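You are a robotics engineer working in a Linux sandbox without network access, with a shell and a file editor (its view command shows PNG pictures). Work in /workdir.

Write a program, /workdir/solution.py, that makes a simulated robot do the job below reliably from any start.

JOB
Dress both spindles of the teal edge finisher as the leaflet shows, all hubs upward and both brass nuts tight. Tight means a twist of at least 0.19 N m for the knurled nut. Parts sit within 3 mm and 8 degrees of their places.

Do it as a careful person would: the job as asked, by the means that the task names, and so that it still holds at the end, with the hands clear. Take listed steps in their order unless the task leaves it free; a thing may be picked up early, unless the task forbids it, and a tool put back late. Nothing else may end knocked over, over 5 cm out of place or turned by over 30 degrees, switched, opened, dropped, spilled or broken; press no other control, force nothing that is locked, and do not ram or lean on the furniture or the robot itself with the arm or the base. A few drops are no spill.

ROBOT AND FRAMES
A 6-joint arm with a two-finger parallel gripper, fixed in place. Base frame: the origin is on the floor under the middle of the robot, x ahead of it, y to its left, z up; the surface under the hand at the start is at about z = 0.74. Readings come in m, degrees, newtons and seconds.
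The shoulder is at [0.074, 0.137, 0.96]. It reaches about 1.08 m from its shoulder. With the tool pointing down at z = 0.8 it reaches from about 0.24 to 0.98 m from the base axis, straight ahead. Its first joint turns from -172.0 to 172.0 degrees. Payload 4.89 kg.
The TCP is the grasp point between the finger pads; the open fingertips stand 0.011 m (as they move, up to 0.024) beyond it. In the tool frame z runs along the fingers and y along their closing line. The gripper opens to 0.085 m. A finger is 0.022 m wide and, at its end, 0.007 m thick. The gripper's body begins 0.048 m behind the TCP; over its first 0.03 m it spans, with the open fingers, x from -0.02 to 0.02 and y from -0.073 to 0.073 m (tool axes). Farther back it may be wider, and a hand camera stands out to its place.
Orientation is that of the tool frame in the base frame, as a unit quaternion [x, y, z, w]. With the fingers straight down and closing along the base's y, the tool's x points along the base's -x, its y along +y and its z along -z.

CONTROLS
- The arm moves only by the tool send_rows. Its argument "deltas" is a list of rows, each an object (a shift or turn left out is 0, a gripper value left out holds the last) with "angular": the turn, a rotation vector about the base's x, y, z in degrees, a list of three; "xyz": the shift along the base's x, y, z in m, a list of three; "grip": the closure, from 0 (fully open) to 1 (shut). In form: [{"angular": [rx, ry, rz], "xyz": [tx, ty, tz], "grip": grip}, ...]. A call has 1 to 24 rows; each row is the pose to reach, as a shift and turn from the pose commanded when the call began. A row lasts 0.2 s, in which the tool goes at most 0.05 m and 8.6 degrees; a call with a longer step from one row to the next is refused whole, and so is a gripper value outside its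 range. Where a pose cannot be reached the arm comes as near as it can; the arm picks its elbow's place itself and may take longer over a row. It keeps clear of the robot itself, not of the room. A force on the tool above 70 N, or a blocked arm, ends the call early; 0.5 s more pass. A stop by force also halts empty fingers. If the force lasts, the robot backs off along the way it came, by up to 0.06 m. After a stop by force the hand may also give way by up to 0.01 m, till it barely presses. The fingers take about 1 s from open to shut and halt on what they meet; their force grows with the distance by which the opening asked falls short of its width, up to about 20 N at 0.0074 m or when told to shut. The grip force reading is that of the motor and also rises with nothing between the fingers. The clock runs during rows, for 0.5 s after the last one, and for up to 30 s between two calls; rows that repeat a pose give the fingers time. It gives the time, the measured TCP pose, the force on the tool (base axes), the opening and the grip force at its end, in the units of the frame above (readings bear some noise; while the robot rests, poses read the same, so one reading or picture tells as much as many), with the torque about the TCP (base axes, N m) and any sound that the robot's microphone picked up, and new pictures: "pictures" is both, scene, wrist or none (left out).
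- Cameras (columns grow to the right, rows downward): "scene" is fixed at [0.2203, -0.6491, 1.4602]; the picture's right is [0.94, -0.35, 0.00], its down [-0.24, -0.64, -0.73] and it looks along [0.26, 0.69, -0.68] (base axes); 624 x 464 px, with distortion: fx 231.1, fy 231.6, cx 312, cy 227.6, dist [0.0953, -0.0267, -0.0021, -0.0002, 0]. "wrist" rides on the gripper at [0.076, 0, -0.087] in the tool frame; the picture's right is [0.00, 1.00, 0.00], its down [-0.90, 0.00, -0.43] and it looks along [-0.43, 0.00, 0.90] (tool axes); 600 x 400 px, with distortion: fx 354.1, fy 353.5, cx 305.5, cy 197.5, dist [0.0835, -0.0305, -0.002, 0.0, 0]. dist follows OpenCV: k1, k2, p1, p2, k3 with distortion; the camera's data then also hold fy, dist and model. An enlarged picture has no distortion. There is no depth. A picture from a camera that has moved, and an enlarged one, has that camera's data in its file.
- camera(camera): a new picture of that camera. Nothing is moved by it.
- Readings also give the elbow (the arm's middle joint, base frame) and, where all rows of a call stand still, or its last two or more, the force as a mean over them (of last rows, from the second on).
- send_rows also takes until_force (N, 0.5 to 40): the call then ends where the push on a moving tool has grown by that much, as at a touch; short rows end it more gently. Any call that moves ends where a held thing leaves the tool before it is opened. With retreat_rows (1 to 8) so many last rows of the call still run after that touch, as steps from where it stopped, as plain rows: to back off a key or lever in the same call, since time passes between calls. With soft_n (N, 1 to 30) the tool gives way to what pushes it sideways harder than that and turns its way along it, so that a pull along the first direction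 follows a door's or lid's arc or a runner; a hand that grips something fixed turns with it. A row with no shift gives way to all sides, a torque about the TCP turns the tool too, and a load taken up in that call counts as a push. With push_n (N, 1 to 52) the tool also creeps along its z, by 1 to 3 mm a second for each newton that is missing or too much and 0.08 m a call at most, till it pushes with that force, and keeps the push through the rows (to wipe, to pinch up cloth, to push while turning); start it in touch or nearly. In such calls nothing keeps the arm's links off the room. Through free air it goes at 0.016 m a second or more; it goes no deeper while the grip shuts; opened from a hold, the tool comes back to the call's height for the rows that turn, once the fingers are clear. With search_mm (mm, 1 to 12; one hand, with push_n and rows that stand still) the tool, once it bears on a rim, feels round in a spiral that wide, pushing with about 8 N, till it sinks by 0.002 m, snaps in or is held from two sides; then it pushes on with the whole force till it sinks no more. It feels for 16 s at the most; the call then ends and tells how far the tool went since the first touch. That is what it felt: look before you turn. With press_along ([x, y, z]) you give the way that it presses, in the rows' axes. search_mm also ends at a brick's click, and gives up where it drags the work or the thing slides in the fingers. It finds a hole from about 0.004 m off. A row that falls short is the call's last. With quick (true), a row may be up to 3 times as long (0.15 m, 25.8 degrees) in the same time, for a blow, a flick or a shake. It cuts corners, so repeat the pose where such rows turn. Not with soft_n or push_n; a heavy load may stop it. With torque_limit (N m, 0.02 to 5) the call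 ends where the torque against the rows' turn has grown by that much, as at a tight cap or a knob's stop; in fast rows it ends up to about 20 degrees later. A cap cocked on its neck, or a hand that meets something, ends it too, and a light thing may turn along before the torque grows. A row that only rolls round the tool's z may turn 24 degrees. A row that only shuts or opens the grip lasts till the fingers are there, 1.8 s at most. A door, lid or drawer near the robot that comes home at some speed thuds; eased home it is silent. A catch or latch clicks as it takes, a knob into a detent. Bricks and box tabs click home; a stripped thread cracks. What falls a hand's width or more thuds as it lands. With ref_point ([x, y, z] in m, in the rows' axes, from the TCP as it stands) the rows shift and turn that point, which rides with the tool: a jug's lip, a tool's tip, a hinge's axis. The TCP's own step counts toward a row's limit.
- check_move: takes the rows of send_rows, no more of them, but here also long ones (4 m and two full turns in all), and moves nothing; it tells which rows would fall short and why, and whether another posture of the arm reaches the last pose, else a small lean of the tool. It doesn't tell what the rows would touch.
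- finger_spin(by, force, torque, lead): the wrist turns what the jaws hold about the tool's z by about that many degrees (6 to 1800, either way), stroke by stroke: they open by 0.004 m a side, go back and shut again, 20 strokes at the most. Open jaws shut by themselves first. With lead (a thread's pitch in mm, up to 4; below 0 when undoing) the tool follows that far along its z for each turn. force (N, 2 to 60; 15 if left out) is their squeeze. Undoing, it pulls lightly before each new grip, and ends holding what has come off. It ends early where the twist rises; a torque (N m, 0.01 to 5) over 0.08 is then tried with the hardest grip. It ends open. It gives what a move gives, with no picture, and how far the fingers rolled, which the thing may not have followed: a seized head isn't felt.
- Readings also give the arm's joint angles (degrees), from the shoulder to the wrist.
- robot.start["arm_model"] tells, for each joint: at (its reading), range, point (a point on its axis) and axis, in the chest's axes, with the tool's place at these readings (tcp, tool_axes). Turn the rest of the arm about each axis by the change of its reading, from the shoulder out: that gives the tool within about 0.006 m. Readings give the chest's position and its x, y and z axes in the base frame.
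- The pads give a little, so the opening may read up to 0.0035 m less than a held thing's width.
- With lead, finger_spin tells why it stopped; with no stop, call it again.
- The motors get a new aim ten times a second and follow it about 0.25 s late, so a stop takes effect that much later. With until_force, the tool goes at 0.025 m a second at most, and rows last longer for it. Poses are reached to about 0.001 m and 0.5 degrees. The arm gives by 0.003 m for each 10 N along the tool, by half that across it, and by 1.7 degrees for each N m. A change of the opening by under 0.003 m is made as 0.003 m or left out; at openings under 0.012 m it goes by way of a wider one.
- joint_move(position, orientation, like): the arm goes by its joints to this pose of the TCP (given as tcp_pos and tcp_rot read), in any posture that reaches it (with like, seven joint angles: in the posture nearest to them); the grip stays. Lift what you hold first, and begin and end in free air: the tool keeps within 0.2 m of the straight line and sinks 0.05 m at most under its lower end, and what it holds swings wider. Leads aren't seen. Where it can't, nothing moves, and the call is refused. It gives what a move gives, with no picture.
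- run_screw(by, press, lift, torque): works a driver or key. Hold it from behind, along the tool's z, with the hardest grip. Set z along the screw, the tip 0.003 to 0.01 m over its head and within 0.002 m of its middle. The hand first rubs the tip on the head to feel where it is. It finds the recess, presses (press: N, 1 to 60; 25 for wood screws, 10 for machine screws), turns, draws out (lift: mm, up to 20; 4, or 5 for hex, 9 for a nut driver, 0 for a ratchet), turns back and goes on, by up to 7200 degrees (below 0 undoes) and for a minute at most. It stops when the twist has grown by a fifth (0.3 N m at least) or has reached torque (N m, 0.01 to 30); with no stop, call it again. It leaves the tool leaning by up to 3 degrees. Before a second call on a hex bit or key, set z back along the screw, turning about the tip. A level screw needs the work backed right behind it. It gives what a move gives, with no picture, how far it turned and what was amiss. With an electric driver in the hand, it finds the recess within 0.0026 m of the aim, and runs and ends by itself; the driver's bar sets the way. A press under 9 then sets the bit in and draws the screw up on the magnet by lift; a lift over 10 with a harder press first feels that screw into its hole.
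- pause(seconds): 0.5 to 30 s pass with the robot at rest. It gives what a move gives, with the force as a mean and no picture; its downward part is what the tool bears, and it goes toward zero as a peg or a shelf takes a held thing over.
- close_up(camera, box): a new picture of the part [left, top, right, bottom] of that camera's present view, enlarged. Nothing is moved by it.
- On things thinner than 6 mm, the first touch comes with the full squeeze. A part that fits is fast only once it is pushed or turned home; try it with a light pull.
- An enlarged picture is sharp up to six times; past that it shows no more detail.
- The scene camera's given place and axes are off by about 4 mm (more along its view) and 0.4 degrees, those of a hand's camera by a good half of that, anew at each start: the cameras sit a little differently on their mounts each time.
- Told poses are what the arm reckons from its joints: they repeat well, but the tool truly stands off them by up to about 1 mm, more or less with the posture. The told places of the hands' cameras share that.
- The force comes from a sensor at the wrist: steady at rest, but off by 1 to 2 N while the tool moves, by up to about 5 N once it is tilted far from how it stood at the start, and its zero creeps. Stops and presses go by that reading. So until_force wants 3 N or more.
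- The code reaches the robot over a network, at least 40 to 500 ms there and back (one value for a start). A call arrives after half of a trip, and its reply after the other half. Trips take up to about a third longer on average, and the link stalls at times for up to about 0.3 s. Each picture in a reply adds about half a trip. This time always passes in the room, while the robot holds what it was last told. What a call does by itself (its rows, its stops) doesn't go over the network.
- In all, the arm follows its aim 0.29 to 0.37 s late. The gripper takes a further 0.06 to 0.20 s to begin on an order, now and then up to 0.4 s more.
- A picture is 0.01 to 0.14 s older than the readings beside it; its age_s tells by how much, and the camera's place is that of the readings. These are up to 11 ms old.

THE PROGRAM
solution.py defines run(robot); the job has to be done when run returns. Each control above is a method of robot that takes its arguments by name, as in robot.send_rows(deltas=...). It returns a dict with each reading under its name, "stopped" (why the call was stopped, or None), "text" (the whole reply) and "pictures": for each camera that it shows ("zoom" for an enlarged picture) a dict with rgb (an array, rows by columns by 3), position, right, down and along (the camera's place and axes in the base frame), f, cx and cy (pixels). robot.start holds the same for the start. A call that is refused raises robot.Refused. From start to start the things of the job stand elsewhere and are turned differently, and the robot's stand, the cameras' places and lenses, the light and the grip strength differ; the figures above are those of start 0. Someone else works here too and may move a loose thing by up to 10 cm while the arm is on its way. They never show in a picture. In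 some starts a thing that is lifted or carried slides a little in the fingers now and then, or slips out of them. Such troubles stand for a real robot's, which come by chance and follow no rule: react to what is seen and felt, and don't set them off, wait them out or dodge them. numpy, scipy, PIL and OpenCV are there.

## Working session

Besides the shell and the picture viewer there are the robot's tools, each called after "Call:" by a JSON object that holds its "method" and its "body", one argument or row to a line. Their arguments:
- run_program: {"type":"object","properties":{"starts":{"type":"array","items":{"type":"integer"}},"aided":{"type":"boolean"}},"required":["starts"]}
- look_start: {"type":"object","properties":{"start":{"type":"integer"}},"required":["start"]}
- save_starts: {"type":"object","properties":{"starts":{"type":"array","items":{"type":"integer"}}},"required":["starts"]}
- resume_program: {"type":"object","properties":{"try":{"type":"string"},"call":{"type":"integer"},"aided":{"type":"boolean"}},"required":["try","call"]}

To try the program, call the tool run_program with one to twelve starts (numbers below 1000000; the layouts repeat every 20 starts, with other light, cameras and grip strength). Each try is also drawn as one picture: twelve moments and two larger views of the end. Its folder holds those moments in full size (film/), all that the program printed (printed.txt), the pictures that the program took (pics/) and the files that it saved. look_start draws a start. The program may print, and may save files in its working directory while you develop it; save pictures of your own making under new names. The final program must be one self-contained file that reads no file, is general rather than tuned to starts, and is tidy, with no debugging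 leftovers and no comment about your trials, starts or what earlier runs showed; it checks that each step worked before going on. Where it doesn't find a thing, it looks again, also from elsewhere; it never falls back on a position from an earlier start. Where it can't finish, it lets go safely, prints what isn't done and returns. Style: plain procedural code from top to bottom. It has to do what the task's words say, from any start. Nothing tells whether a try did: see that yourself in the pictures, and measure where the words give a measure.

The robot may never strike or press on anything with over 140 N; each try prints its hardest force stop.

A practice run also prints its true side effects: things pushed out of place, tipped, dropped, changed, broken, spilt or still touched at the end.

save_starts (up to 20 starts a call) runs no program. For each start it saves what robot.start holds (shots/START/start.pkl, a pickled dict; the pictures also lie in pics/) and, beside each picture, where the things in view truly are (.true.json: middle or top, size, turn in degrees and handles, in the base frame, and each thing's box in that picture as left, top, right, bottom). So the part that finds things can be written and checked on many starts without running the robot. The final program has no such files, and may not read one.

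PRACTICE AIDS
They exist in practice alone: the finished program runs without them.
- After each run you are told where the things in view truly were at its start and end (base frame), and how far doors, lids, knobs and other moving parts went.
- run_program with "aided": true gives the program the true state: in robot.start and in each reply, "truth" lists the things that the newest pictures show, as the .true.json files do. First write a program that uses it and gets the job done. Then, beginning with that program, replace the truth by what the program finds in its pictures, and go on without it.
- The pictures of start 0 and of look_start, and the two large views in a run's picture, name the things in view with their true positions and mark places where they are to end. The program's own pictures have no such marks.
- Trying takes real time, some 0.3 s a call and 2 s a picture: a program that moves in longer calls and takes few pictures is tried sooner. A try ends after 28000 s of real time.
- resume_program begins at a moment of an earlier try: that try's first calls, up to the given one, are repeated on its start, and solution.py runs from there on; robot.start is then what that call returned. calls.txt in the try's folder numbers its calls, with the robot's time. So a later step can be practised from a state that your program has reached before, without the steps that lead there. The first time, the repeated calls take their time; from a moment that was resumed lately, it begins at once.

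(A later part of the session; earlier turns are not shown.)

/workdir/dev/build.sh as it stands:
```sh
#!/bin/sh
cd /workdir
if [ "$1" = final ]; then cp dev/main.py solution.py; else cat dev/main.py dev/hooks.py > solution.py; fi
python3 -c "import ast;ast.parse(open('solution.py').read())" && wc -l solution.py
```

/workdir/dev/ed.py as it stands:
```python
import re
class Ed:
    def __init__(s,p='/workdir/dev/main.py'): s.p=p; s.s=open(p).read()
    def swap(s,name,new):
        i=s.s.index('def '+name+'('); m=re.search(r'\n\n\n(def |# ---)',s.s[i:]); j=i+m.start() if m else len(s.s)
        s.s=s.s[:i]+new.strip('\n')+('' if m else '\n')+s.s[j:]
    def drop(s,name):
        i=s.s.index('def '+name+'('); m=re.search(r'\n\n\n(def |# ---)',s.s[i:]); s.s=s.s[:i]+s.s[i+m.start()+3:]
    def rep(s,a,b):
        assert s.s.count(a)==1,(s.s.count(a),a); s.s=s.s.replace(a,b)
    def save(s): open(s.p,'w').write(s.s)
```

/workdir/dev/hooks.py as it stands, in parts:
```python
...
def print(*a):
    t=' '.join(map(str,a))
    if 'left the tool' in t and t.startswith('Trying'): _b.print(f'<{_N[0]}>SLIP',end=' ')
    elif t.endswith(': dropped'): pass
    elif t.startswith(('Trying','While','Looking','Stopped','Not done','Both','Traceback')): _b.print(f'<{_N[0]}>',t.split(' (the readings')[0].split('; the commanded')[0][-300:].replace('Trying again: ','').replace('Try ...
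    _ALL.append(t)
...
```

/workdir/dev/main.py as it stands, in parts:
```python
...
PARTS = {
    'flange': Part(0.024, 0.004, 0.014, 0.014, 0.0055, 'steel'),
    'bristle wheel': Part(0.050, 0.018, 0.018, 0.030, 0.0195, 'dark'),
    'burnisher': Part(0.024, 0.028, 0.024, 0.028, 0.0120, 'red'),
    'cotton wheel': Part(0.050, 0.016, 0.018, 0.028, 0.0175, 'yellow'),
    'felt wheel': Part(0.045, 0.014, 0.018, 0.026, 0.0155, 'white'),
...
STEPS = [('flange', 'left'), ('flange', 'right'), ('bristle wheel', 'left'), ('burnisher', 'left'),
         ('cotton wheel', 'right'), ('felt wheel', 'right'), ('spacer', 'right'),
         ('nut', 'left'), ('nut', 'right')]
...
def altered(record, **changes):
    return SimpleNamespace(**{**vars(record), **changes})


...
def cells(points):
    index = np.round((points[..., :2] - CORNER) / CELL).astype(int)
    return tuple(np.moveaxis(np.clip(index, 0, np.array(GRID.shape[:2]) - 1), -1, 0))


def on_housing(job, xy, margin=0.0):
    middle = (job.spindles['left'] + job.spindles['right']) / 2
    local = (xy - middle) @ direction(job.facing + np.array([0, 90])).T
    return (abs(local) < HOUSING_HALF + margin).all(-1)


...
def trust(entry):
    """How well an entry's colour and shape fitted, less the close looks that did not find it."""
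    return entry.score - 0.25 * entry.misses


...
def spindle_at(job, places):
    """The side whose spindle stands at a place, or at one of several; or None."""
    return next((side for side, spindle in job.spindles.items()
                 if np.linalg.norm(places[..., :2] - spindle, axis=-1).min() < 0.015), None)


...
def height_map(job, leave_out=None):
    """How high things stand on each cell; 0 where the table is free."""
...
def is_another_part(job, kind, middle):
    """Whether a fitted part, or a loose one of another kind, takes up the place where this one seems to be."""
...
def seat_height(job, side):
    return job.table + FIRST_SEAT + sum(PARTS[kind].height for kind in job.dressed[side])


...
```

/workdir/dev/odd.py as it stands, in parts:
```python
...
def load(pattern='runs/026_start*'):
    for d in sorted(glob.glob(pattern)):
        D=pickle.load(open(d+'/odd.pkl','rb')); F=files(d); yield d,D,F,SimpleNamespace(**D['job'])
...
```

```bash
cd /workdir; python3 - <<'E'
import sys; sys.path.insert(0,'dev')
from ed import Ed
e=Ed()
e.swap('is_another_part','''
def is_taken_up(job, kind, middle):
    """Whether the finisher, a fitted part or a loose one of another kind fills the place where this one seems to be."""
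    side = spindle_at(job, middle)
    if side:
        return middle[2] - PARTS[kind].height / 2 < seat_height(job, side) - 0.002
    if on_housing(job, middle[:2]) and middle[2] < height_map(altered(job, loose=[]))[cells(middle)]:
        return True
    return any(other.kind != kind and trust(other) > 0.7 and np.linalg.norm(other.xy - middle[:2]) < 0.015
               for other in job.loose)
''')
e.rep("is_another_part(job, entry.kind, middle)","is_taken_up(job, entry.kind, middle)")
e.save()
E
awk 'length>120' dev/main.py
cat > dev/t32.py <<'E'
import numpy as np,re,glob,sys,pickle
from types import SimpleNamespace
sys.path.insert(0,'dev'); import main as M
n=0
for f in sorted(glob.glob('runs/0[345]*_start*/log.txt')):
    d=f.rsplit('/',1)[0]
    try: job=SimpleNamespace(**pickle.load(open(d+'/job.pkl','rb')))
    except Exception: continue
    job.loose=[]; L=open(f).read().split('\n'); step=-1
    for i,l in enumerate(L):
        if l.startswith('====='):
            step+=1; job.dressed={s:[k for k,t in M.STEPS[:step] if t==s] for s in('left','right')}
        m=re.search(r'fit_pose \((.*?)\) -> \(([\d.]+), (\[.*?\])',l)
        if m and 'True' in L[i+1]:
            n+=1
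            if M.is_taken_up(job,m[1],np.array(eval(m[3]))): print(d,m[1],m[2],m[3])
print(n,'accepted fits checked')
E
python3 dev/t32.py
```

```text
runs/040_start5007 nut 0.6869 [0.8173, 0.026, 0.8815]
runs/040_start5007 nut 0.6974 [0.8177, 0.0258, 0.8812]
runs/040_start5007 nut 0.2864 [0.8174, -0.1245, 0.8852]
runs/040_start5007 nut 0.5432 [0.817, -0.1237, 0.8702]
runs/040_start5007 nut 0.5254 [0.8171, -0.1237, 0.8701]
runs/040_start5015 nut 0.7557 [0.7667, 0.075, 0.8798]
runs/040_start5015 nut 0.2839 [0.7665, -0.0747, 0.8839]
runs/040_start5015 nut 0.5373 [0.766, -0.0733, 0.8693]
runs/040_start5015 nut 0.5364 [0.7659, -0.0734, 0.8692]
runs/040_start5015 nut 0.7467 [0.7668, 0.0751, 0.8796]
runs/040_start5015 nut 0.7513 [0.7667, 0.0748, 0.8796]
runs/040_start5015 nut 0.7483 [0.7666, 0.0751, 0.8797]
runs/040_start5015 nut 0.7525 [0.7668, 0.0749, 0.8798]
runs/040_start5015 nut 0.7544 [0.7668, 0.0748, 0.8796]
runs/040_start5015 nut 0.7520 [0.7666, 0.075, 0.8798]
runs/040_start5015 nut 0.7478 [0.7668, 0.075, 0.8795]
runs/040_start5015 nut 0.7491 [0.7668, 0.0751, 0.8797]
runs/040_start5015 nut 0.7532 [0.7667, 0.0751, 0.8797]
runs/040_start5015 nut 0.7499 [0.7667, 0.0751, 0.8797]
runs/040_start5015 nut 0.7466 [0.7668, 0.0751, 0.8797]
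runs/040_start5016 nut 0.7320 [0.7668, 0.0247, 0.8809]
runs/040_start5016 nut 0.2977 [0.7657, -0.1255, 0.8858]
runs/040_start5016 nut 0.5403 [0.766, -0.1242, 0.8705]
runs/040_start5019 nut 0.6023 [0.8167, -0.0247, 0.8808]
runs/040_start5019 nut 0.5878 [0.817, -0.0246, 0.8811]
runs/040_start5019 nut 0.5930 [0.817, -0.0248, 0.8809]
runs/040_start5019 nut 0.5977 [0.8172, -0.0248, 0.881]
runs/040_start5019 nut 0.6047 [0.817, -0.0244, 0.8807]
runs/040_start5019 nut 0.5884 [0.8171, -0.0245, 0.8809]
runs/040_start5019 nut 0.5923 [0.817, -0.0243, 0.881]
runs/040_start5019 nut 0.5864 [0.8171, -0.0246, 0.881]
runs/040_start5019 nut 0.5916 [0.8168, -0.0247, 0.8811]
runs/040_start5019 nut 0.5964 [0.8171, -0.0249, 0.8812]
runs/040_start5019 nut 0.5824 [0.817, -0.0247, 0.8811]
runs/040_start5019 nut 0.5858 [0.8171, -0.0244, 0.8809]
runs/040_start5019 nut 0.5908 [0.8171, -0.0244, 0.8813]
runs/040_start5019 nut 0.5921 [0.817, -0.0248, 0.881]
runs/043_start5106 nut 0.2654 [0.7695, -0.2003, 0.8271]
runs/049_start5204 nut 0.2628 [0.7115, -0.051, 0.8262]
runs/049_start5216 cotton wheel 0.2796 [0.7791, -0.168, 0.7695]
runs/049_start5216 cotton wheel 0.3019 [0.7802, -0.1564, 0.7616]
448 accepted fits checked
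```

```bash
cd /workdir; cp dev/main.py dev/main_v10.py; sh dev/build.sh final; python3 - <<'E'
import ast,re
src=open('solution.py').read(); t=ast.parse(src)
top=set()
for n in t.body:
    if isinstance(n,(ast.FunctionDef,ast.ClassDef)): top.add(n.name)
    elif isinstance(n,ast.Assign): top|={x.id for tg in n.targets for x in ast.walk(tg) if isinstance(x,ast.Name)}
    elif isinstance(n,(ast.Import,ast.ImportFrom)): top|={a.asname or a.name for a in n.names}
used={x.id for x in ast.walk(t) if isinstance(x,ast.Name) and isinstance(x.ctx,ast.Load)}
print('unused top-level:',top-used)
import builtins
for f in t.body:
    if isinstance(f,ast.FunctionDef):
        st={x.id for x in ast.walk(f) if isinstance(x,ast.Name) and isinstance(x.ctx,ast.Store)}|{a.arg for x in ast.walk(f) if isinstance(x,ast.arguments) for a in x.args+x.kwonlyargs+([x.kwarg] if x.kwarg else [])}|{x.name for x in ast.walk(f) if isinstance(x,(ast.FunctionDef,ast.ExceptHandler)) and x is not f and x.name}
        ld={x.id for x in ast.walk(f) if isinstance(x,ast.Name) and isinstance(x.ctx,ast.Load)}
        if st-ld-{'_'}: print(f.name,'unused',st-ld-{'_'})
        if ld-st-top-set(dir(builtins)): print(f.name,'undefined',ld-st-top-set(dir(builtins)))
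print('long lines',[i+1 for i,l in enumerate(src.split('\n')) if len(l)>120])
print(re.findall(r'truth|open\(|pickle|debug|trial run|start \d',src))
E
```

```text
1251 solution.py
unused top-level: {'run'}
long lines []
[]
```

Call:
{"method": "run_program", "body": {
  "starts": [8007,8112,8213,8314,8415,8516,8617,8718,8819,8906,9008,9111]
}}

```text
start 8007: the program ran to its end; ended at 971 s after 334 calls; force stops 0; side effects: none; picture: runs/052_start8007/film.png
truly, at the start (base frame, m): steel flange middle [0.818, 0.384, 0.747], turned 138.0 degrees; bristle wheel middle [0.792, 0.261, 0.755], turned -33.0 degrees; grooved burnisher middle [0.643, 0.17, 0.754], turned 122.0 degrees; steel flange middle [0.653, 0.027, 0.747], turned 125.0 degrees; cotton wheel middle [0.958, -0.487, 0.754], turned 90.0 degrees; felt wheel middle [0.99, -0.177, 0.753], turned 34.0 degrees; spacer middle [0.735, -0.511, 0.746], turned 66.0 degrees; knurled nut middle [0.785, 0.146, 0.748], turned 171.0 degrees; knurled nut middle [0.909, -0.08, 0.748], turned -82.0 degrees
truly, at the end (base frame, m): bristle wheel middle [0.817, 0.025, 0.831], turned -30.0 degrees; grooved burnisher middle [0.817, 0.025, 0.86], turned 90.0 degrees; cotton wheel middle [0.817, -0.125, 0.83], turned 90.0 degrees; felt wheel middle [0.817, -0.125, 0.857], turned 30.0 degrees; spacer middle [0.817, -0.125, 0.876], turned 90.0 degrees; knurled nut middle [0.817, -0.125, 0.891], turned -134.0 degrees; knurled nut middle [0.817, 0.025, 0.882], turned -77.0 degrees
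Trying again: the flange is not between the fingers
Both spindles are dressed and both nuts are tight.

start 8112: the program ran to its end; ended at 1100 s after 391 calls; force stops 0; side effects: none; picture: runs/052_start8112/film.png
truly, at the start (base frame, m): steel flange middle [0.612, 0.418, 0.747], turned 111.0 degrees; bristle wheel middle [0.621, -0.038, 0.755], turned 128.0 degrees; grooved burnisher middle [0.647, 0.132, 0.754], turned -132.0 degrees; steel flange middle [0.687, -0.271, 0.747], turned -83.0 degrees; cotton wheel middle [0.875, -0.38, 0.754], turned 126.0 degrees; felt wheel middle [0.891, -0.192, 0.753], turned 131.0 degrees; spacer middle [0.773, -0.228, 0.746], turned 114.0 degrees; knurled nut middle [0.568, 0.113, 0.748], turned 22.0 degrees; knurled nut middle [0.585, -0.359, 0.748], turned 157.0 degrees
truly, at the end (base frame, m): bristle wheel middle [0.767, 0.075, 0.831], turned 150.0 degrees; grooved burnisher middle [0.767, 0.075, 0.86], turned -150.0 degrees; cotton wheel middle [0.767, -0.075, 0.83], turned 150.0 degrees; felt wheel middle [0.767, -0.075, 0.857], turned 150.0 degrees; spacer middle [0.767, -0.075, 0.876], turned 150.0 degrees; knurled nut middle [0.767, 0.075, 0.882], turned 31.0 degrees; knurled nut middle [0.767, -0.075, 0.89], turned -176.0 degrees
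Trying again: stopped in row 5: the held thing left the tool; the commanded pose is now the measured one
Trying again: the fingers did not close on the cotton wheel
Trying again: stopped in row 6: the held thing left the tool; the commanded pose is now the measured one
Both spindles are dressed and both nuts are tight.

start 8213: the program ran to its end; ended at 802 s after 256 calls; force stops 0; side effects: none; picture: runs/052_start8213/film.png
truly, at the start (base frame, m): steel flange middle [0.867, 0.181, 0.747], turned -114.0 degrees; bristle wheel middle [0.806, 0.343, 0.755], turned 51.0 degrees; grooved burnisher middle [0.619, 0.385, 0.754], turned 159.0 degrees; steel flange middle [0.664, -0.225, 0.747], turned 51.0 degrees; cotton wheel middle [0.885, -0.011, 0.754], turned -166.0 degrees; felt wheel middle [0.544, -0.045, 0.753], turned 142.0 degrees; spacer middle [0.758, -0.264, 0.746], turned -106.0 degrees; knurled nut middle [0.592, 0.076, 0.748], turned -46.0 degrees; knurled nut middle [0.545, -0.198, 0.748], turned -175.0 degrees
truly, at the end (base frame, m): bristle wheel middle [0.717, 0.074, 0.831], turned 30.0 degrees; grooved burnisher middle [0.717, 0.075, 0.86], turned 150.0 degrees; cotton wheel middle [0.717, -0.075, 0.83], turned -150.0 degrees; felt wheel middle [0.717, -0.075, 0.857], turned 150.0 degrees; spacer middle [0.717, -0.076, 0.876], turned -90.0 degrees; knurled nut middle [0.717, 0.075, 0.882], turned -45.0 degrees; knurled nut middle [0.717, -0.075, 0.89], turned -160.0 degrees
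Both spindles are dressed and both nuts are tight.

start 8314: the program ran to its end; ended at 1243 s after 404 calls; force stops 0; side effects: none; picture: runs/052_start8314/film.png
truly, at the start (base frame, m): steel flange middle [0.595, 0.365, 0.747], turned 66.0 degrees; bristle wheel middle [0.848, 0.23, 0.755], turned 11.0 degrees; grooved burnisher middle [0.849, 0.348, 0.754], turned -35.0 degrees; steel flange middle [0.738, -0.534, 0.747], turned 89.0 degrees; cotton wheel middle [0.856, -0.347, 0.754], turned -105.0 degrees; felt wheel middle [0.943, -0.029, 0.753], turned 68.0 degrees; spacer middle [0.547, -0.066, 0.746], turned -6.0 degrees; knurled nut middle [0.619, 0.008, 0.748], turned 73.0 degrees; knurled nut middle [0.61, -0.398, 0.748], turned 154.0 degrees
truly, at the end (base frame, m): bristle wheel middle [0.767, 0.025, 0.831], turned -30.0 degrees; grooved burnisher middle [0.767, 0.025, 0.86], turned -30.0 degrees; cotton wheel middle [0.767, -0.125, 0.83], turned -90.0 degrees; felt wheel middle [0.767, -0.125, 0.857], turned 30.0 degrees; spacer middle [0.767, -0.125, 0.876], turned -30.0 degrees; knurled nut middle [0.767, 0.025, 0.882], turned 85.0 degrees; knurled nut middle [0.767, -0.125, 0.891], turned -170.0 degrees
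Trying again: stopped in row 4: the held thing left the tool; the commanded pose is now the measured one
Trying again: the burnisher is not between the fingers
Trying again: stopped in row 8: the held thing left the tool; the commanded pose is now the measured one
Both spindles are dressed and both nuts are tight.

start 8415: the program ran to its end; ended at 1202 s after 375 calls; force stops 0; side effects: none; picture: runs/052_start8415/film.png
truly, at the start (base frame, m): steel flange middle [0.879, 0.015, 0.747], turned -95.0 degrees; bristle wheel middle [0.744, 0.311, 0.755], turned 27.0 degrees; grooved burnisher middle [0.854, 0.179, 0.754], turned 29.0 degrees; steel flange middle [0.74, -0.214, 0.747], turned -15.0 degrees; cotton wheel middle [0.709, -0.418, 0.754], turned 167.0 degrees; felt wheel middle [0.502, -0.1, 0.753], turned -136.0 degrees; spacer middle [0.81, -0.222, 0.746], turned -92.0 degrees; knurled nut middle [0.567, 0.188, 0.748], turned 149.0 degrees; knurled nut middle [0.648, 0.02, 0.748], turned -84.0 degrees
truly, at the end (base frame, m): bristle wheel middle [0.767, 0.075, 0.831], turned 30.0 degrees; grooved burnisher middle [0.767, 0.074, 0.86], turned 30.0 degrees; cotton wheel middle [0.767, -0.075, 0.83], turned -150.0 degrees; felt wheel middle [0.767, -0.075, 0.857], turned -150.0 degrees; spacer middle [0.767, -0.076, 0.876], turned -90.0 degrees; knurled nut middle [0.767, -0.075, 0.891], turned 101.0 degrees; knurled nut middle [0.767, 0.075, 0.882], turned -76.0 degrees
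Trying again: stopped in row 6: the held thing left the tool; the commanded pose is now the measured one
Trying again: stopped in row 6: the held thing left the tool; the commanded pose is now the measured one
Both spindles are dressed and both nuts are tight.

start 8516: the program ran to its end; ended at 1371 s after 534 calls; force stops 0; side effects: none; picture: runs/052_start8516/film.png
truly, at the start (base frame, m): steel flange middle [0.64, -0.011, 0.747], turned -52.0 degrees; bristle wheel middle [0.75, 0.203, 0.755], turned -155.0 degrees; grooved burnisher middle [0.686, 0.316, 0.754], turned -2.0 degrees; steel flange middle [0.677, -0.467, 0.747], turned -79.0 degrees; cotton wheel middle [0.554, -0.14, 0.754], turned -66.0 degrees; felt wheel middle [0.916, -0.176, 0.753], turned 50.0 degrees; spacer middle [0.746, -0.231, 0.746], turned 16.0 degrees; knurled nut middle [0.929, -0.009, 0.748], turned -180.0 degrees; knurled nut middle [0.671, -0.386, 0.748], turned 69.0 degrees
truly, at the end (base frame, m): bristle wheel middle [0.767, 0.025, 0.831], turned -150.0 degrees; grooved burnisher middle [0.767, 0.025, 0.86], turned -30.0 degrees; cotton wheel middle [0.767, -0.125, 0.83], turned -90.0 degrees; felt wheel middle [0.767, -0.125, 0.857], turned 30.0 degrees; spacer middle [0.767, -0.125, 0.876], turned -90.0 degrees; knurled nut middle [0.767, 0.025, 0.882], turned 176.0 degrees; knurled nut middle [0.767, -0.125, 0.891], turned -116.0 degrees
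Trying again: the flange is not between the fingers
Trying again: stopped in row 9: the held thing left the tool; the commanded pose is now the measured one
Trying again: stopped in row 7: the held thing left the tool; the commanded pose is now the measured one
Trying again: stopped in row 5: the held thing left the tool; the commanded pose is now the measured one
Trying again: stopped in row 5: the held thing left the tool; the commanded pose is now the measured one
Both spindles are dressed and both nuts are tight.

start 8617: the program ran to its end; ended at 993 s after 337 calls; force stops 0; side effects: none; picture: runs/052_start8617/film.png
truly, at the start (base frame, m): steel flange middle [0.587, 0.007, 0.747], turned 169.0 degrees; bristle wheel middle [0.551, 0.171, 0.755], turned 58.0 degrees; grooved burnisher middle [0.652, 0.347, 0.754], turned 37.0 degrees; steel flange middle [0.624, -0.323, 0.747], turned 30.0 degrees; cotton wheel middle [0.96, -0.342, 0.754], turned 171.0 degrees; felt wheel middle [0.553, -0.114, 0.753], turned -48.0 degrees; spacer middle [0.841, -0.186, 0.746], turned 66.0 degrees; knurled nut middle [0.921, 0.094, 0.748], turned -73.0 degrees; knurled nut middle [0.76, -0.232, 0.748], turned 15.0 degrees
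truly, at the end (base frame, m): bristle wheel middle [0.767, 0.075, 0.831], turned 90.0 degrees; grooved burnisher middle [0.767, 0.075, 0.86], turned 30.0 degrees; cotton wheel middle [0.767, -0.075, 0.83], turned -150.0 degrees; felt wheel middle [0.767, -0.075, 0.857], turned -30.0 degrees; spacer middle [0.767, -0.075, 0.876], turned -30.0 degrees; knurled nut middle [0.767, -0.075, 0.891], turned -110.0 degrees; knurled nut middle [0.767, 0.075, 0.882], turned 45.0 degrees
Trying again: the bristle wheel is not between the fingers
Trying again: stopped in row 4: the held thing left the tool; the commanded pose is now the measured one
Both spindles are dressed and both nuts are tight.

start 8718: the program ran to its end; ended at 859 s after 261 calls; force stops 0; side effects: none; picture: runs/052_start8718/film.png
truly, at the start (base frame, m): steel flange middle [0.531, -0.055, 0.747], turned 23.0 degrees; bristle wheel middle [0.591, 0.293, 0.755], turned -144.0 degrees; grooved burnisher middle [0.795, -0.017, 0.754], turned -175.0 degrees; steel flange middle [0.495, 0.126, 0.747], turned -64.0 degrees; cotton wheel middle [0.493, -0.222, 0.754], turned -158.0 degrees; felt wheel middle [0.787, -0.15, 0.753], turned 3.0 degrees; spacer middle [0.635, -0.379, 0.746], turned 53.0 degrees; knurled nut middle [0.7, 0.327, 0.748], turned -92.0 degrees; knurled nut middle [0.882, -0.073, 0.748], turned -158.0 degrees
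truly, at the end (base frame, m): bristle wheel middle [0.667, 0.075, 0.831], turned -150.0 degrees; grooved burnisher middle [0.667, 0.075, 0.86], turned -150.0 degrees; cotton wheel middle [0.667, -0.075, 0.83], turned -150.0 degrees; felt wheel middle [0.667, -0.075, 0.857], turned 30.0 degrees; spacer middle [0.667, -0.075, 0.876], turned 90.0 degrees; knurled nut middle [0.667, -0.075, 0.891], turned -116.0 degrees; knurled nut middle [0.667, 0.075, 0.882], turned -136.0 degrees
Both spindles are dressed and both nuts are tight.

start 8819: the program ran to its end; ended at 1281 s after 460 calls; force stops 0; side effects: none; picture: runs/052_start8819/film.png
truly, at the start (base frame, m): steel flange middle [0.945, -0.048, 0.747], turned 116.0 degrees; bristle wheel middle [0.737, 0.097, 0.755], turned -112.0 degrees; grooved burnisher middle [0.748, 0.219, 0.754], turned 43.0 degrees; steel flange middle [0.678, -0.16, 0.747], turned 53.0 degrees; cotton wheel middle [0.837, -0.378, 0.754], turned 98.0 degrees; felt wheel middle [0.695, -0.327, 0.753], turned -145.0 degrees; spacer middle [0.71, -0.463, 0.746], turned 121.0 degrees; knurled nut middle [0.774, 0.366, 0.748], turned -145.0 degrees; knurled nut middle [0.921, -0.164, 0.748], turned 125.0 degrees
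truly, at the end (base frame, m): bristle wheel middle [0.817, -0.025, 0.831], turned -150.0 degrees; grooved burnisher middle [0.817, -0.025, 0.86], turned 30.0 degrees; cotton wheel middle [0.817, -0.175, 0.83], turned 90.0 degrees; felt wheel middle [0.817, -0.175, 0.857], turned -150.0 degrees; spacer middle [0.817, -0.175, 0.876], turned 150.0 degrees; knurled nut middle [0.817, -0.175, 0.891], turned -15.0 degrees; knurled nut middle [0.817, -0.025, 0.882], turned -52.0 degrees
Trying again: the fingers did not close on the flange
Trying again: stopped in row 4: the held thing left the tool; the commanded pose is now the measured one
Trying again: stopped in row 7: the held thing left the tool; the commanded pose is now the measured one
Trying again: stopped in row 4: the held thing left the tool; the commanded pose is now the measured one
Both spindles are dressed and both nuts are tight.

start 8906: the program ran to its end; ended at 839 s after 274 calls; force stops 0; side effects: none; picture: runs/052_start8906/film.png
truly, at the start (base frame, m): steel flange middle [0.643, -0.08, 0.747], turned -24.0 degrees; bristle wheel middle [0.865, 0.102, 0.755], turned 28.0 degrees; grooved burnisher middle [0.702, 0.122, 0.754], turned 145.0 degrees; steel flange middle [0.983, -0.215, 0.747], turned 140.0 degrees; cotton wheel middle [0.705, -0.518, 0.754], turned 160.0 degrees; felt wheel middle [0.637, -0.367, 0.753], turned 71.0 degrees; spacer middle [0.594, -0.21, 0.746], turned 38.0 degrees; knurled nut middle [0.833, 0.263, 0.748], turned -146.0 degrees; knurled nut middle [0.53, -0.388, 0.748], turned -62.0 degrees
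truly, at the end (base frame, m): bristle wheel middle [0.767, -0.075, 0.831], turned 30.0 degrees; grooved burnisher middle [0.767, -0.075, 0.86], turned 150.0 degrees; cotton wheel middle [0.767, -0.225, 0.83], turned -150.0 degrees; felt wheel middle [0.767, -0.225, 0.857], turned 90.0 degrees; spacer middle [0.767, -0.225, 0.876], turned 30.0 degrees; knurled nut middle [0.767, -0.075, 0.882], turned -165.0 degrees; knurled nut middle [0.767, -0.225, 0.891], turned -38.0 degrees
Both spindles are dressed and both nuts are tight.

start 9008: the program ran to its end; ended at 1115 s after 358 calls; force stops 0; side effects: none; picture: runs/052_start9008/film.png
truly, at the start (base frame, m): steel flange middle [0.798, 0.189, 0.747], turned 94.0 degrees; bristle wheel middle [0.603, 0.019, 0.755], turned -61.0 degrees; grooved burnisher middle [0.772, 0.316, 0.754], turned -43.0 degrees; steel flange middle [0.911, -0.525, 0.747], turned -11.0 degrees; cotton wheel middle [0.964, -0.325, 0.754], turned -59.0 degrees; felt wheel middle [0.569, -0.405, 0.753], turned 118.0 degrees; spacer middle [0.763, -0.373, 0.746], turned 87.0 degrees; knurled nut middle [0.701, -0.175, 0.748], turned -67.0 degrees; knurled nut middle [0.706, -0.251, 0.748], turned 137.0 degrees
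truly, at the end (base frame, m): bristle wheel middle [0.817, -0.025, 0.831], turned -90.0 degrees; grooved burnisher middle [0.817, -0.025, 0.86], turned -91.0 degrees; cotton wheel middle [0.817, -0.175, 0.83], turned -30.0 degrees; felt wheel middle [0.817, -0.175, 0.857], turned 150.0 degrees; spacer middle [0.817, -0.175, 0.876], turned 89.0 degrees; knurled nut middle [0.817, -0.025, 0.882], turned -48.0 degrees; knurled nut middle [0.817, -0.175, 0.891], turned 141.0 degrees; leaflet middle [1.007, 0.14, 0.873], turned -82.0 degrees
Trying again: stopped in row 4: the held thing left the tool; the commanded pose is now the measured one
Trying again: the bristle wheel is not between the fingers
Both spindles are dressed and both nuts are tight.

start 9111: the program ran to its end; ended at 1373 s after 487 calls; force stops 0; side effects: none; picture: runs/052_start9111/film.png
truly, at the start (base frame, m): steel flange middle [0.882, 0.302, 0.747], turned 141.0 degrees; bristle wheel middle [0.767, 0.247, 0.755], turned -107.0 degrees; grooved burnisher middle [0.57, -0.091, 0.754], turned 62.0 degrees; steel flange middle [0.704, -0.084, 0.747], turned 10.0 degrees; cotton wheel middle [0.923, -0.381, 0.754], turned -79.0 degrees; felt wheel middle [0.677, -0.346, 0.753], turned 47.0 degrees; spacer middle [0.648, -0.545, 0.746], turned -179.0 degrees; knurled nut middle [0.948, -0.103, 0.748], turned 6.0 degrees; knurled nut middle [0.72, -0.185, 0.748], turned -101.0 degrees
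truly, at the end (base frame, m): bristle wheel middle [0.817, -0.025, 0.831], turned -150.0 degrees; grooved burnisher middle [0.817, -0.025, 0.86], turned 90.0 degrees; cotton wheel middle [0.817, -0.175, 0.83], turned -90.0 degrees; felt wheel middle [0.817, -0.175, 0.857], turned 90.0 degrees; spacer middle [0.817, -0.175, 0.876], turned -150.0 degrees; knurled nut middle [0.817, -0.175, 0.891], turned 30.0 degrees; knurled nut middle [0.817, -0.025, 0.882], turned -91.0 degrees
Trying again: stopped in row 1: the held thing left the tool; the commanded pose is now the measured one
Trying again: stopped in row 9: the held thing left the tool; the commanded pose is now the measured one
Trying again: stopped in row 6: the held thing left the tool; the commanded pose is now the measured one
Both spindles are dressed and both nuts are tight.
```

```bash
cd /workdir; cmp solution.py dev/main_v10.py && echo "solution.py is the clean final version"; for d in runs/052_start*; do echo "$d slips=$(grep -c 'left the tool' $d/printed.txt) missed=$(grep -c 'not between\|did not close' $d/printed.txt) $(tail -1 $d/printed.txt)"; done
```

```text
solution.py is the clean final version
runs/052_start8007 slips=0 missed=1 Both spindles are dressed and both nuts are tight.
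runs/052_start8112 slips=2 missed=1 Both spindles are dressed and both nuts are tight.
runs/052_start8213 slips=0 missed=0 Both spindles are dressed and both nuts are tight.
runs/052_start8314 slips=2 missed=1 Both spindles are dressed and both nuts are tight.
runs/052_start8415 slips=2 missed=0 Both spindles are dressed and both nuts are tight.
runs/052_start8516 slips=4 missed=1 Both spindles are dressed and both nuts are tight.
runs/052_start8617 slips=1 missed=1 Both spindles are dressed and both nuts are tight.
runs/052_start8718 slips=0 missed=0 Both spindles are dressed and both nuts are tight.
runs/052_start8819 slips=3 missed=1 Both spindles are dressed and both nuts are tight.
runs/052_start8906 slips=0 missed=0 Both spindles are dressed and both nuts are tight.
runs/052_start9008 slips=1 missed=1 Both spindles are dressed and both nuts are tight.
runs/052_start9111 slips=3 missed=0 Both spindles are dressed and both nuts are tight.
```

View /workdir/runs/052_start8516/film.png

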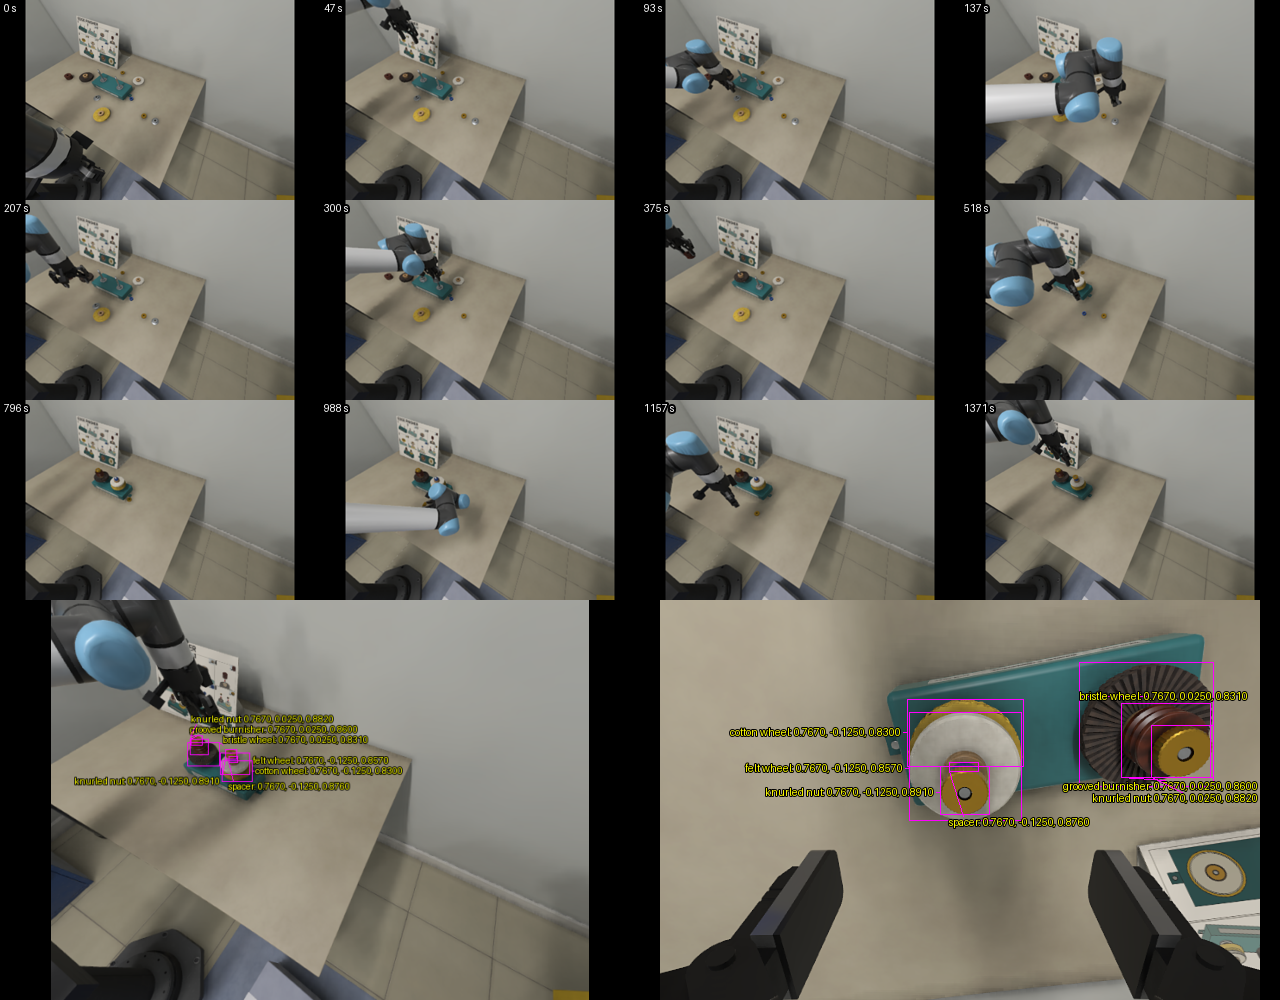

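Call:
{"method": "run_program", "body": {
  "starts": [9200,9301,9402,9503,9604,9705,9809,9910]
}}

```text
start 9200: the program ran to its end; ended at 843 s after 279 calls; force stops 0; side effects: none; picture: runs/053_start9200/film.png
truly, at the start (base frame, m): steel flange middle [0.669, 0.329, 0.747], turned 99.0 degrees; bristle wheel middle [0.792, 0.291, 0.755], turned 97.0 degrees; grooved burnisher middle [0.508, 0.22, 0.754], turned -126.0 degrees; steel flange middle [0.862, 0.051, 0.747], turned 63.0 degrees; cotton wheel middle [0.509, -0.079, 0.754], turned 144.0 degrees; felt wheel middle [0.64, -0.257, 0.753], turned 19.0 degrees; spacer middle [0.839, -0.142, 0.746], turned -151.0 degrees; knurled nut middle [0.774, 0.468, 0.748], turned -72.0 degrees; knurled nut middle [0.57, 0.051, 0.748], turned 68.0 degrees
truly, at the end (base frame, m): bristle wheel middle [0.717, 0.125, 0.831], turned 90.0 degrees; grooved burnisher middle [0.717, 0.125, 0.86], turned -150.0 degrees; cotton wheel middle [0.717, -0.025, 0.83], turned 150.0 degrees; felt wheel middle [0.717, -0.025, 0.857], turned 30.0 degrees; spacer middle [0.717, -0.025, 0.876], turned -150.0 degrees; knurled nut middle [0.717, -0.025, 0.891], turned -103.0 degrees; knurled nut middle [0.717, 0.125, 0.882], turned 83.0 degrees
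Trying again: the flange is not between the fingers
Both spindles are dressed and both nuts are tight.

start 9301: the program ran to its end; ended at 1105 s after 371 calls; force stops 1, the hardest at 70 N; side effects: none; picture: runs/053_start9301/film.png
truly, at the start (base frame, m): steel flange middle [0.544, 0.061, 0.747], turned 3.0 degrees; bristle wheel middle [0.694, 0.087, 0.755], turned -20.0 degrees; grooved burnisher middle [0.584, 0.305, 0.754], turned -106.0 degrees; steel flange middle [0.47, -0.588, 0.747], turned 153.0 degrees; cotton wheel middle [0.859, -0.47, 0.754], turned -92.0 degrees; felt wheel middle [0.382, -0.141, 0.753], turned 101.0 degrees; spacer middle [0.845, -0.33, 0.746], turned -22.0 degrees; knurled nut middle [0.362, 0.109, 0.748], turned -161.0 degrees; knurled nut middle [0.522, -0.5, 0.748], turned 139.0 degrees; leaflet middle [0.904, 0.18, 0.873], turned -92.0 degrees
truly, at the end (base frame, m): bristle wheel middle [0.617, -0.075, 0.831], turned -30.0 degrees; grooved burnisher middle [0.617, -0.075, 0.86], turned -150.0 degrees; cotton wheel middle [0.617, -0.225, 0.83], turned -90.0 degrees; felt wheel middle [0.617, -0.226, 0.857], turned 90.0 degrees; spacer middle [0.617, -0.225, 0.876], turned -30.0 degrees; knurled nut middle [0.617, -0.225, 0.891], turned -96.0 degrees; knurled nut middle [0.617, -0.075, 0.882], turned -176.0 degrees
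Trying again: stopped in row 4: the held thing left the tool; the commanded pose is now the measured one
Trying again: stopped in row 5: the held thing left the tool; the commanded pose is now the measured one
Trying again: stopped in row 3: the force on the tool passed its limit at 70 N (the readings are from after the stop); the commanded pose is now the measured one
Both spindles are dressed and both nuts are tight.

start 9402: the program ran to its end; ended at 1063 s after 368 calls; force stops 0; side effects: none; picture: runs/053_start9402/film.png
truly, at the start (base frame, m): steel flange middle [0.575, -0.056, 0.747], turned 68.0 degrees; bristle wheel middle [0.786, 0.361, 0.755], turned 129.0 degrees; grooved burnisher middle [0.517, 0.087, 0.754], turned -159.0 degrees; steel flange middle [0.903, -0.027, 0.747], turned 87.0 degrees; cotton wheel middle [0.665, -0.432, 0.754], turned 64.0 degrees; felt wheel middle [0.866, -0.194, 0.753], turned -97.0 degrees; spacer middle [0.675, -0.262, 0.746], turned 175.0 degrees; knurled nut middle [0.624, 0.242, 0.748], turned 33.0 degrees; knurled nut middle [0.661, -0.188, 0.748], turned 173.0 degrees
truly, at the end (base frame, m): bristle wheel middle [0.717, 0.075, 0.831], turned 90.0 degrees; grooved burnisher middle [0.717, 0.074, 0.86], turned -150.0 degrees; cotton wheel middle [0.717, -0.075, 0.83], turned 90.0 degrees; felt wheel middle [0.717, -0.075, 0.857], turned -90.0 degrees; spacer middle [0.717, -0.076, 0.876], turned -150.0 degrees; knurled nut middle [0.717, -0.075, 0.891], turned 7.0 degrees; knurled nut middle [0.717, 0.075, 0.882], turned 130.0 degrees
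Trying again: stopped in row 7: the held thing left the tool; the commanded pose is now the measured one
Trying again: stopped in row 8: the held thing left the tool; the commanded pose is now the measured one
Trying again: the nut is not between the fingers
Both spindles are dressed and both nuts are tight.

start 9503: the program ran to its end; ended at 1234 s after 453 calls; force stops 0; side effects: none; picture: runs/053_start9503/film.png
truly, at the start (base frame, m): steel flange middle [0.666, 0.318, 0.747], turned -108.0 degrees; bristle wheel middle [0.785, 0.298, 0.755], turned -163.0 degrees; grooved burnisher middle [0.604, 0.152, 0.754], turned 39.0 degrees; steel flange middle [0.538, -0.311, 0.747], turned 62.0 degrees; cotton wheel middle [0.763, -0.286, 0.754], turned -15.0 degrees; felt wheel middle [0.93, -0.042, 0.753], turned 32.0 degrees; spacer middle [0.549, -0.18, 0.746], turned -146.0 degrees; knurled nut middle [0.801, 0.197, 0.748], turned 12.0 degrees; knurled nut middle [0.621, -0.144, 0.748], turned 138.0 degrees
truly, at the end (base frame, m): bristle wheel middle [0.767, 0.025, 0.831], turned 150.0 degrees; grooved burnisher middle [0.767, 0.025, 0.86], turned 30.0 degrees; cotton wheel middle [0.767, -0.125, 0.83], turned -30.0 degrees; felt wheel middle [0.767, -0.125, 0.857], turned 30.0 degrees; spacer middle [0.767, -0.125, 0.876], turned -150.0 degrees; knurled nut middle [0.767, 0.025, 0.882], turned 10.0 degrees; knurled nut middle [0.767, -0.125, 0.891], turned -101.0 degrees
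Trying again: stopped in row 8: the held thing left the tool; the commanded pose is now the measured one
Trying again: stopped in row 4: the held thing left the tool; the commanded pose is now the measured one
Trying again: stopped in row 8: the held thing left the tool; the commanded pose is now the measured one
Trying again: stopped in row 8: the held thing left the tool; the commanded pose is now the measured one
Both spindles are dressed and both nuts are tight.

start 9604: the program ran to its end; ended at 870 s after 274 calls; force stops 0; side effects: none; picture: runs/053_start9604/film.png
truly, at the start (base frame, m): steel flange middle [0.853, 0.038, 0.747], turned -133.0 degrees; bristle wheel middle [0.508, 0.051, 0.755], turned -110.0 degrees; grooved burnisher middle [0.721, 0.368, 0.754], turned 173.0 degrees; steel flange middle [0.557, -0.08, 0.747], turned -66.0 degrees; cotton wheel middle [0.827, -0.467, 0.754], turned -38.0 degrees; felt wheel middle [0.872, -0.137, 0.753], turned 179.0 degrees; spacer middle [0.512, -0.323, 0.746], turned -79.0 degrees; knurled nut middle [0.635, 0.227, 0.748], turned -114.0 degrees; knurled nut middle [0.598, -0.17, 0.748], turned -164.0 degrees
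truly, at the end (base frame, m): bristle wheel middle [0.717, 0.074, 0.831], turned -90.0 degrees; grooved burnisher middle [0.717, 0.075, 0.86], turned 150.0 degrees; cotton wheel middle [0.717, -0.075, 0.83], turned -30.0 degrees; felt wheel middle [0.717, -0.075, 0.857], turned -150.0 degrees; spacer middle [0.717, -0.076, 0.876], turned -30.0 degrees; knurled nut middle [0.717, -0.075, 0.891], turned -133.0 degrees; knurled nut middle [0.717, 0.075, 0.882], turned -133.0 degrees
Both spindles are dressed and both nuts are tight.

start 9705: the program ran to its end; ended at 806 s after 258 calls; force stops 0; side effects: none; picture: runs/053_start9705/film.png
truly, at the start (base frame, m): steel flange middle [0.564, -0.042, 0.747], turned -102.0 degrees; bristle wheel middle [0.635, 0.374, 0.755], turned -43.0 degrees; grooved burnisher middle [0.589, 0.085, 0.754], turned -46.0 degrees; steel flange middle [0.918, -0.014, 0.747], turned -45.0 degrees; cotton wheel middle [0.572, -0.189, 0.754], turned 97.0 degrees; felt wheel middle [0.881, -0.208, 0.753], turned -14.0 degrees; spacer middle [0.609, -0.429, 0.746], turned -163.0 degrees; knurled nut middle [0.767, 0.445, 0.748], turned -168.0 degrees; knurled nut middle [0.699, -0.267, 0.748], turned 121.0 degrees
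truly, at the end (base frame, m): bristle wheel middle [0.767, 0.075, 0.831], turned -90.0 degrees; grooved burnisher middle [0.767, 0.075, 0.86], turned -30.0 degrees; cotton wheel middle [0.767, -0.075, 0.83], turned 90.0 degrees; felt wheel middle [0.767, -0.075, 0.857], turned -30.0 degrees; spacer middle [0.767, -0.075, 0.876], turned -150.0 degrees; knurled nut middle [0.767, -0.075, 0.891], turned 163.0 degrees; knurled nut middle [0.767, 0.075, 0.882], turned 154.0 degrees
Both spindles are dressed and both nuts are tight.

start 9809: the program ran to its end; ended at 887 s after 296 calls; force stops 0; side effects: none; picture: runs/053_start9809/film.png
truly, at the start (base frame, m): steel flange middle [0.586, -0.079, 0.747], turned 6.0 degrees; bristle wheel middle [0.589, 0.106, 0.755], turned 162.0 degrees; grooved burnisher middle [0.71, 0.09, 0.754], turned -39.0 degrees; steel flange middle [0.582, -0.438, 0.747], turned -97.0 degrees; cotton wheel middle [0.587, -0.209, 0.754], turned -9.0 degrees; felt wheel middle [0.779, -0.593, 0.753], turned 110.0 degrees; spacer middle [0.52, -0.355, 0.746], turned -162.0 degrees; knurled nut middle [0.719, 0.178, 0.748], turned 51.0 degrees; knurled nut middle [0.8, -0.327, 0.748], turned -83.0 degrees
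truly, at the end (base frame, m): bristle wheel middle [0.717, -0.075, 0.831], turned 150.0 degrees; grooved burnisher middle [0.717, -0.075, 0.86], turned -30.0 degrees; cotton wheel middle [0.717, -0.225, 0.83], turned -30.0 degrees; felt wheel middle [0.717, -0.225, 0.857], turned 150.0 degrees; spacer middle [0.717, -0.225, 0.876], turned -150.0 degrees; knurled nut middle [0.717, -0.225, 0.891], turned 27.0 degrees; knurled nut middle [0.717, -0.075, 0.882], turned -73.0 degrees
Trying again: the flange is not between the fingers
Both spindles are dressed and both nuts are tight.

start 9910: the program ran to its end; ended at 876 s after 279 calls; force stops 0; side effects: none; picture: runs/053_start9910/film.png
truly, at the start (base frame, m): steel flange middle [0.589, 0.325, 0.747], turned 151.0 degrees; bristle wheel middle [0.58, 0.1, 0.755], turned -97.0 degrees; grooved burnisher middle [0.665, 0.454, 0.754], turned -37.0 degrees; steel flange middle [0.598, -0.122, 0.747], turned 172.0 degrees; cotton wheel middle [0.696, -0.485, 0.754], turned -92.0 degrees; felt wheel middle [0.687, -0.294, 0.753], turned -97.0 degrees; spacer middle [0.57, -0.324, 0.746], turned 101.0 degrees; knurled nut middle [0.531, 0.22, 0.748], turned 48.0 degrees; knurled nut middle [0.583, -0.013, 0.748], turned -164.0 degrees
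truly, at the end (base frame, m): bristle wheel middle [0.717, 0.075, 0.831], turned -90.0 degrees; grooved burnisher middle [0.717, 0.075, 0.86], turned -90.0 degrees; cotton wheel middle [0.717, -0.075, 0.83], turned -90.0 degrees; felt wheel middle [0.717, -0.075, 0.857], turned -90.0 degrees; spacer middle [0.717, -0.075, 0.876], turned 150.0 degrees; knurled nut middle [0.717, -0.075, 0.891], turned 20.0 degrees; knurled nut middle [0.717, 0.075, 0.882], turned -146.0 degrees
Trying again: the flange is not between the fingers
Both spindles are dressed and both nuts are tight.
```

```bash
cd /workdir; cmp solution.py dev/main_v10.py && echo same; ls runs/053_start9301 runs/053_start9301/film; cat runs/053_start9301/printed.txt; awk '{printf "%s:%s:%s ", $1,$2,substr($4,1,5)} END{print ""}' runs/053_start9301/calls.txt | sed 's/send_/m/g' | cut -c1500-6000
```

```text
same
runs/053_start9301:
calls.txt
film
film.png
pics
printed.txt
solution.py

runs/053_start9301/film:
00_0s.png
01_41s.png
02_72s.png
03_115s.png
04_165s.png
05_230s.png
06_290s.png
07_406s.png
08_565s.png
09_827s.png
10_919s.png
11_1105s.png
Trying again: stopped in row 4: the held thing left the tool; the commanded pose is now the measured one
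Trying again: stopped in row 5: the held thing left the tool; the commanded pose is now the measured one
Trying again: stopped in row 3: the force on the tool passed its limit at 70 N (the readings are from after the stop); the commanded pose is now the measured one
Both spindles are dressed and both nuts are tight.
 127:264.2:m 128:267.3:m 129:267.6:close 130:269.2:m 131:274.9:m 132:277.0:m 133:278.5:m 134:280.4:m 135:281.6:m 136:283.1:m 137:283.4:close 138:287.3:m 139:288.4:m 140:288.6:camer 141:289.5:close 142:291.6:m 143:293.3:m 144:298.9:m 145:302.6:m 146:303.8:m 147:306.0:m 148:307.6:m 149:310.1:m 150:312.1:m 151:314.4:m 152:320.0:m 153:321.2:m 154:322.7:m 155:325.3:m 156:327.0:m 157:328.6:m 158:328.9:camer 159:329.8:close 160:331.5:m 161:333.2:m 162:338.8:m 163:342.5:m 164:342.7:close 165:344.1:m 166:345.6:m 167:347.3:m 168:349.8:m 169:351.8:m 170:352.0:close 171:353.6:m 172:359.3:m 173:363.1:m 174:364.4:m 175:366.4:m 176:367.8:m 177:369.5:m 178:369.8:close 179:372.6:m 180:373.7:m 181:374.0:camer 182:374.8:close 183:376.4:m 184:378.1:m 185:383.8:m 186:387.6:m 187:387.9:close 188:389.3:m 189:391.4:m 190:393.1:m 191:395.7:m 192:398.2:m 193:398.5:close 194:400.1:m 195:405.8:m 196:407.8:m 197:409.2:m 198:411.1:m 199:412.6:m 200:414.2:m 201:414.4:close 202:417.4:m 203:418.5:m 204:418.7:camer 205:419.5:close 206:421.1:m 207:422.9:m 208:428.5:m 209:432.9:m 210:433.1:close 211:434.5:m 212:436.4:m 213:438.0:m 214:440.6:m 215:443.1:m 216:443.4:close 217:445.0:m 218:450.7:m 219:452.1:m 220:453.5:m 221:455.2:m 222:456.6:m 223:458.4:m 224:458.7:close 225:462.0:m 226:463.0:m 227:463.2:camer 228:464.0:close 229:465.6:m 230:467.4:m 231:473.1:m 232:477.3:m 233:477.6:close 234:479.0:m 235:480.6:m 236:482.3:m 237:484.1:m 238:485.3:pause 239:486.8:m 240:488.6:m 241:491.3:m 242:493.4:m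 243:493.6:close 244:494.9:m 245:496.7:m 246:499.6:m 247:499.9:camer 248:503.0:m 249:503.2:camer 250:506.3:m 251:506.6:camer 252:509.0:m 253:509.3:camer 254:512.4:m 255:512.6:camer 256:515.7:m 257:515.9:camer 258:518.3:m 259:518.6:camer 260:521.7:m 261:521.9:camer 262:525.0:m 263:525.3:camer 264:535.9:m 265:537.0:m 266:537.3:camer 267:538.0:close 268:539.7:m 269:541.6:m 270:547.3:m 271:551.6:m 272:551.8:close 273:553.2:m 274:555.3:m 275:557.0:m 276:559.6:m 277:562.9:m 278:563.1:close 279:564.5:m 280:569.5:m 281:570.7:m 282:571.9:m 283:639.7:finge 284:704.7:finge 285:740.2:finge 286:741.9:m 287:743.2:m 288:744.8:m 289:745.1:close 290:748.1:m 291:749.1:m 292:749.4:camer 293:754.2:m 294:754.4:close 295:758.9:m 296:759.1:close 297:763.6:m 298:763.8:close 299:775.5:m 300:777.2:m 301:782.9:m 302:787.3:m 303:788.5:m 304:790.0:m 305:791.6:m 306:794.3:m 307:799.8:m 308:802.5:m 309:807.7:m 310:809.0:m 311:811.9:m 312:815.9:m 313:817.6:m 314:817.9:camer 315:822.7:m 316:822.9:close 317:827.3:m 318:827.5:close 319:832.0:m 320:832.4:close 321:843.5:m 322:845.2:m 323:850.9:m 324:855.1:m 325:855.3:close 326:856.8:m 327:858.4:m 328:860.0:m 329:862.7:m 330:866.1:m 331:866.4:close 332:867.9:m 333:872.1:m 334:873.3:m 335:874.5:pause 336:876.0:m 337:878.2:m 338:880.6:m 339:886.3:m 340:887.8:m 341:890.4:m 342:892.3:m 343:894.0:m 344:894.3:close 345:896.3:m 346:897.4:m 347:897.6:camer 348:898.4:close 349:900.1:m 350:901.8:m 351:907.4:m 352:911.7:m 353:911.9:close 354:913.3:m 355:914.7:m 356:916.4:m 357:919.1:m 358:921.1:m 359:921.4:close 360:922.8:m 361:927.3:m 362:928.9:m 363:930.2:m 364:997.6:finge 365:1062.6:finge 366:1098.6:finge 367:1100.2:m 368:1101.5:m 369:1103.2:m 370:1103.4:close 371:1105.0:m 
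```

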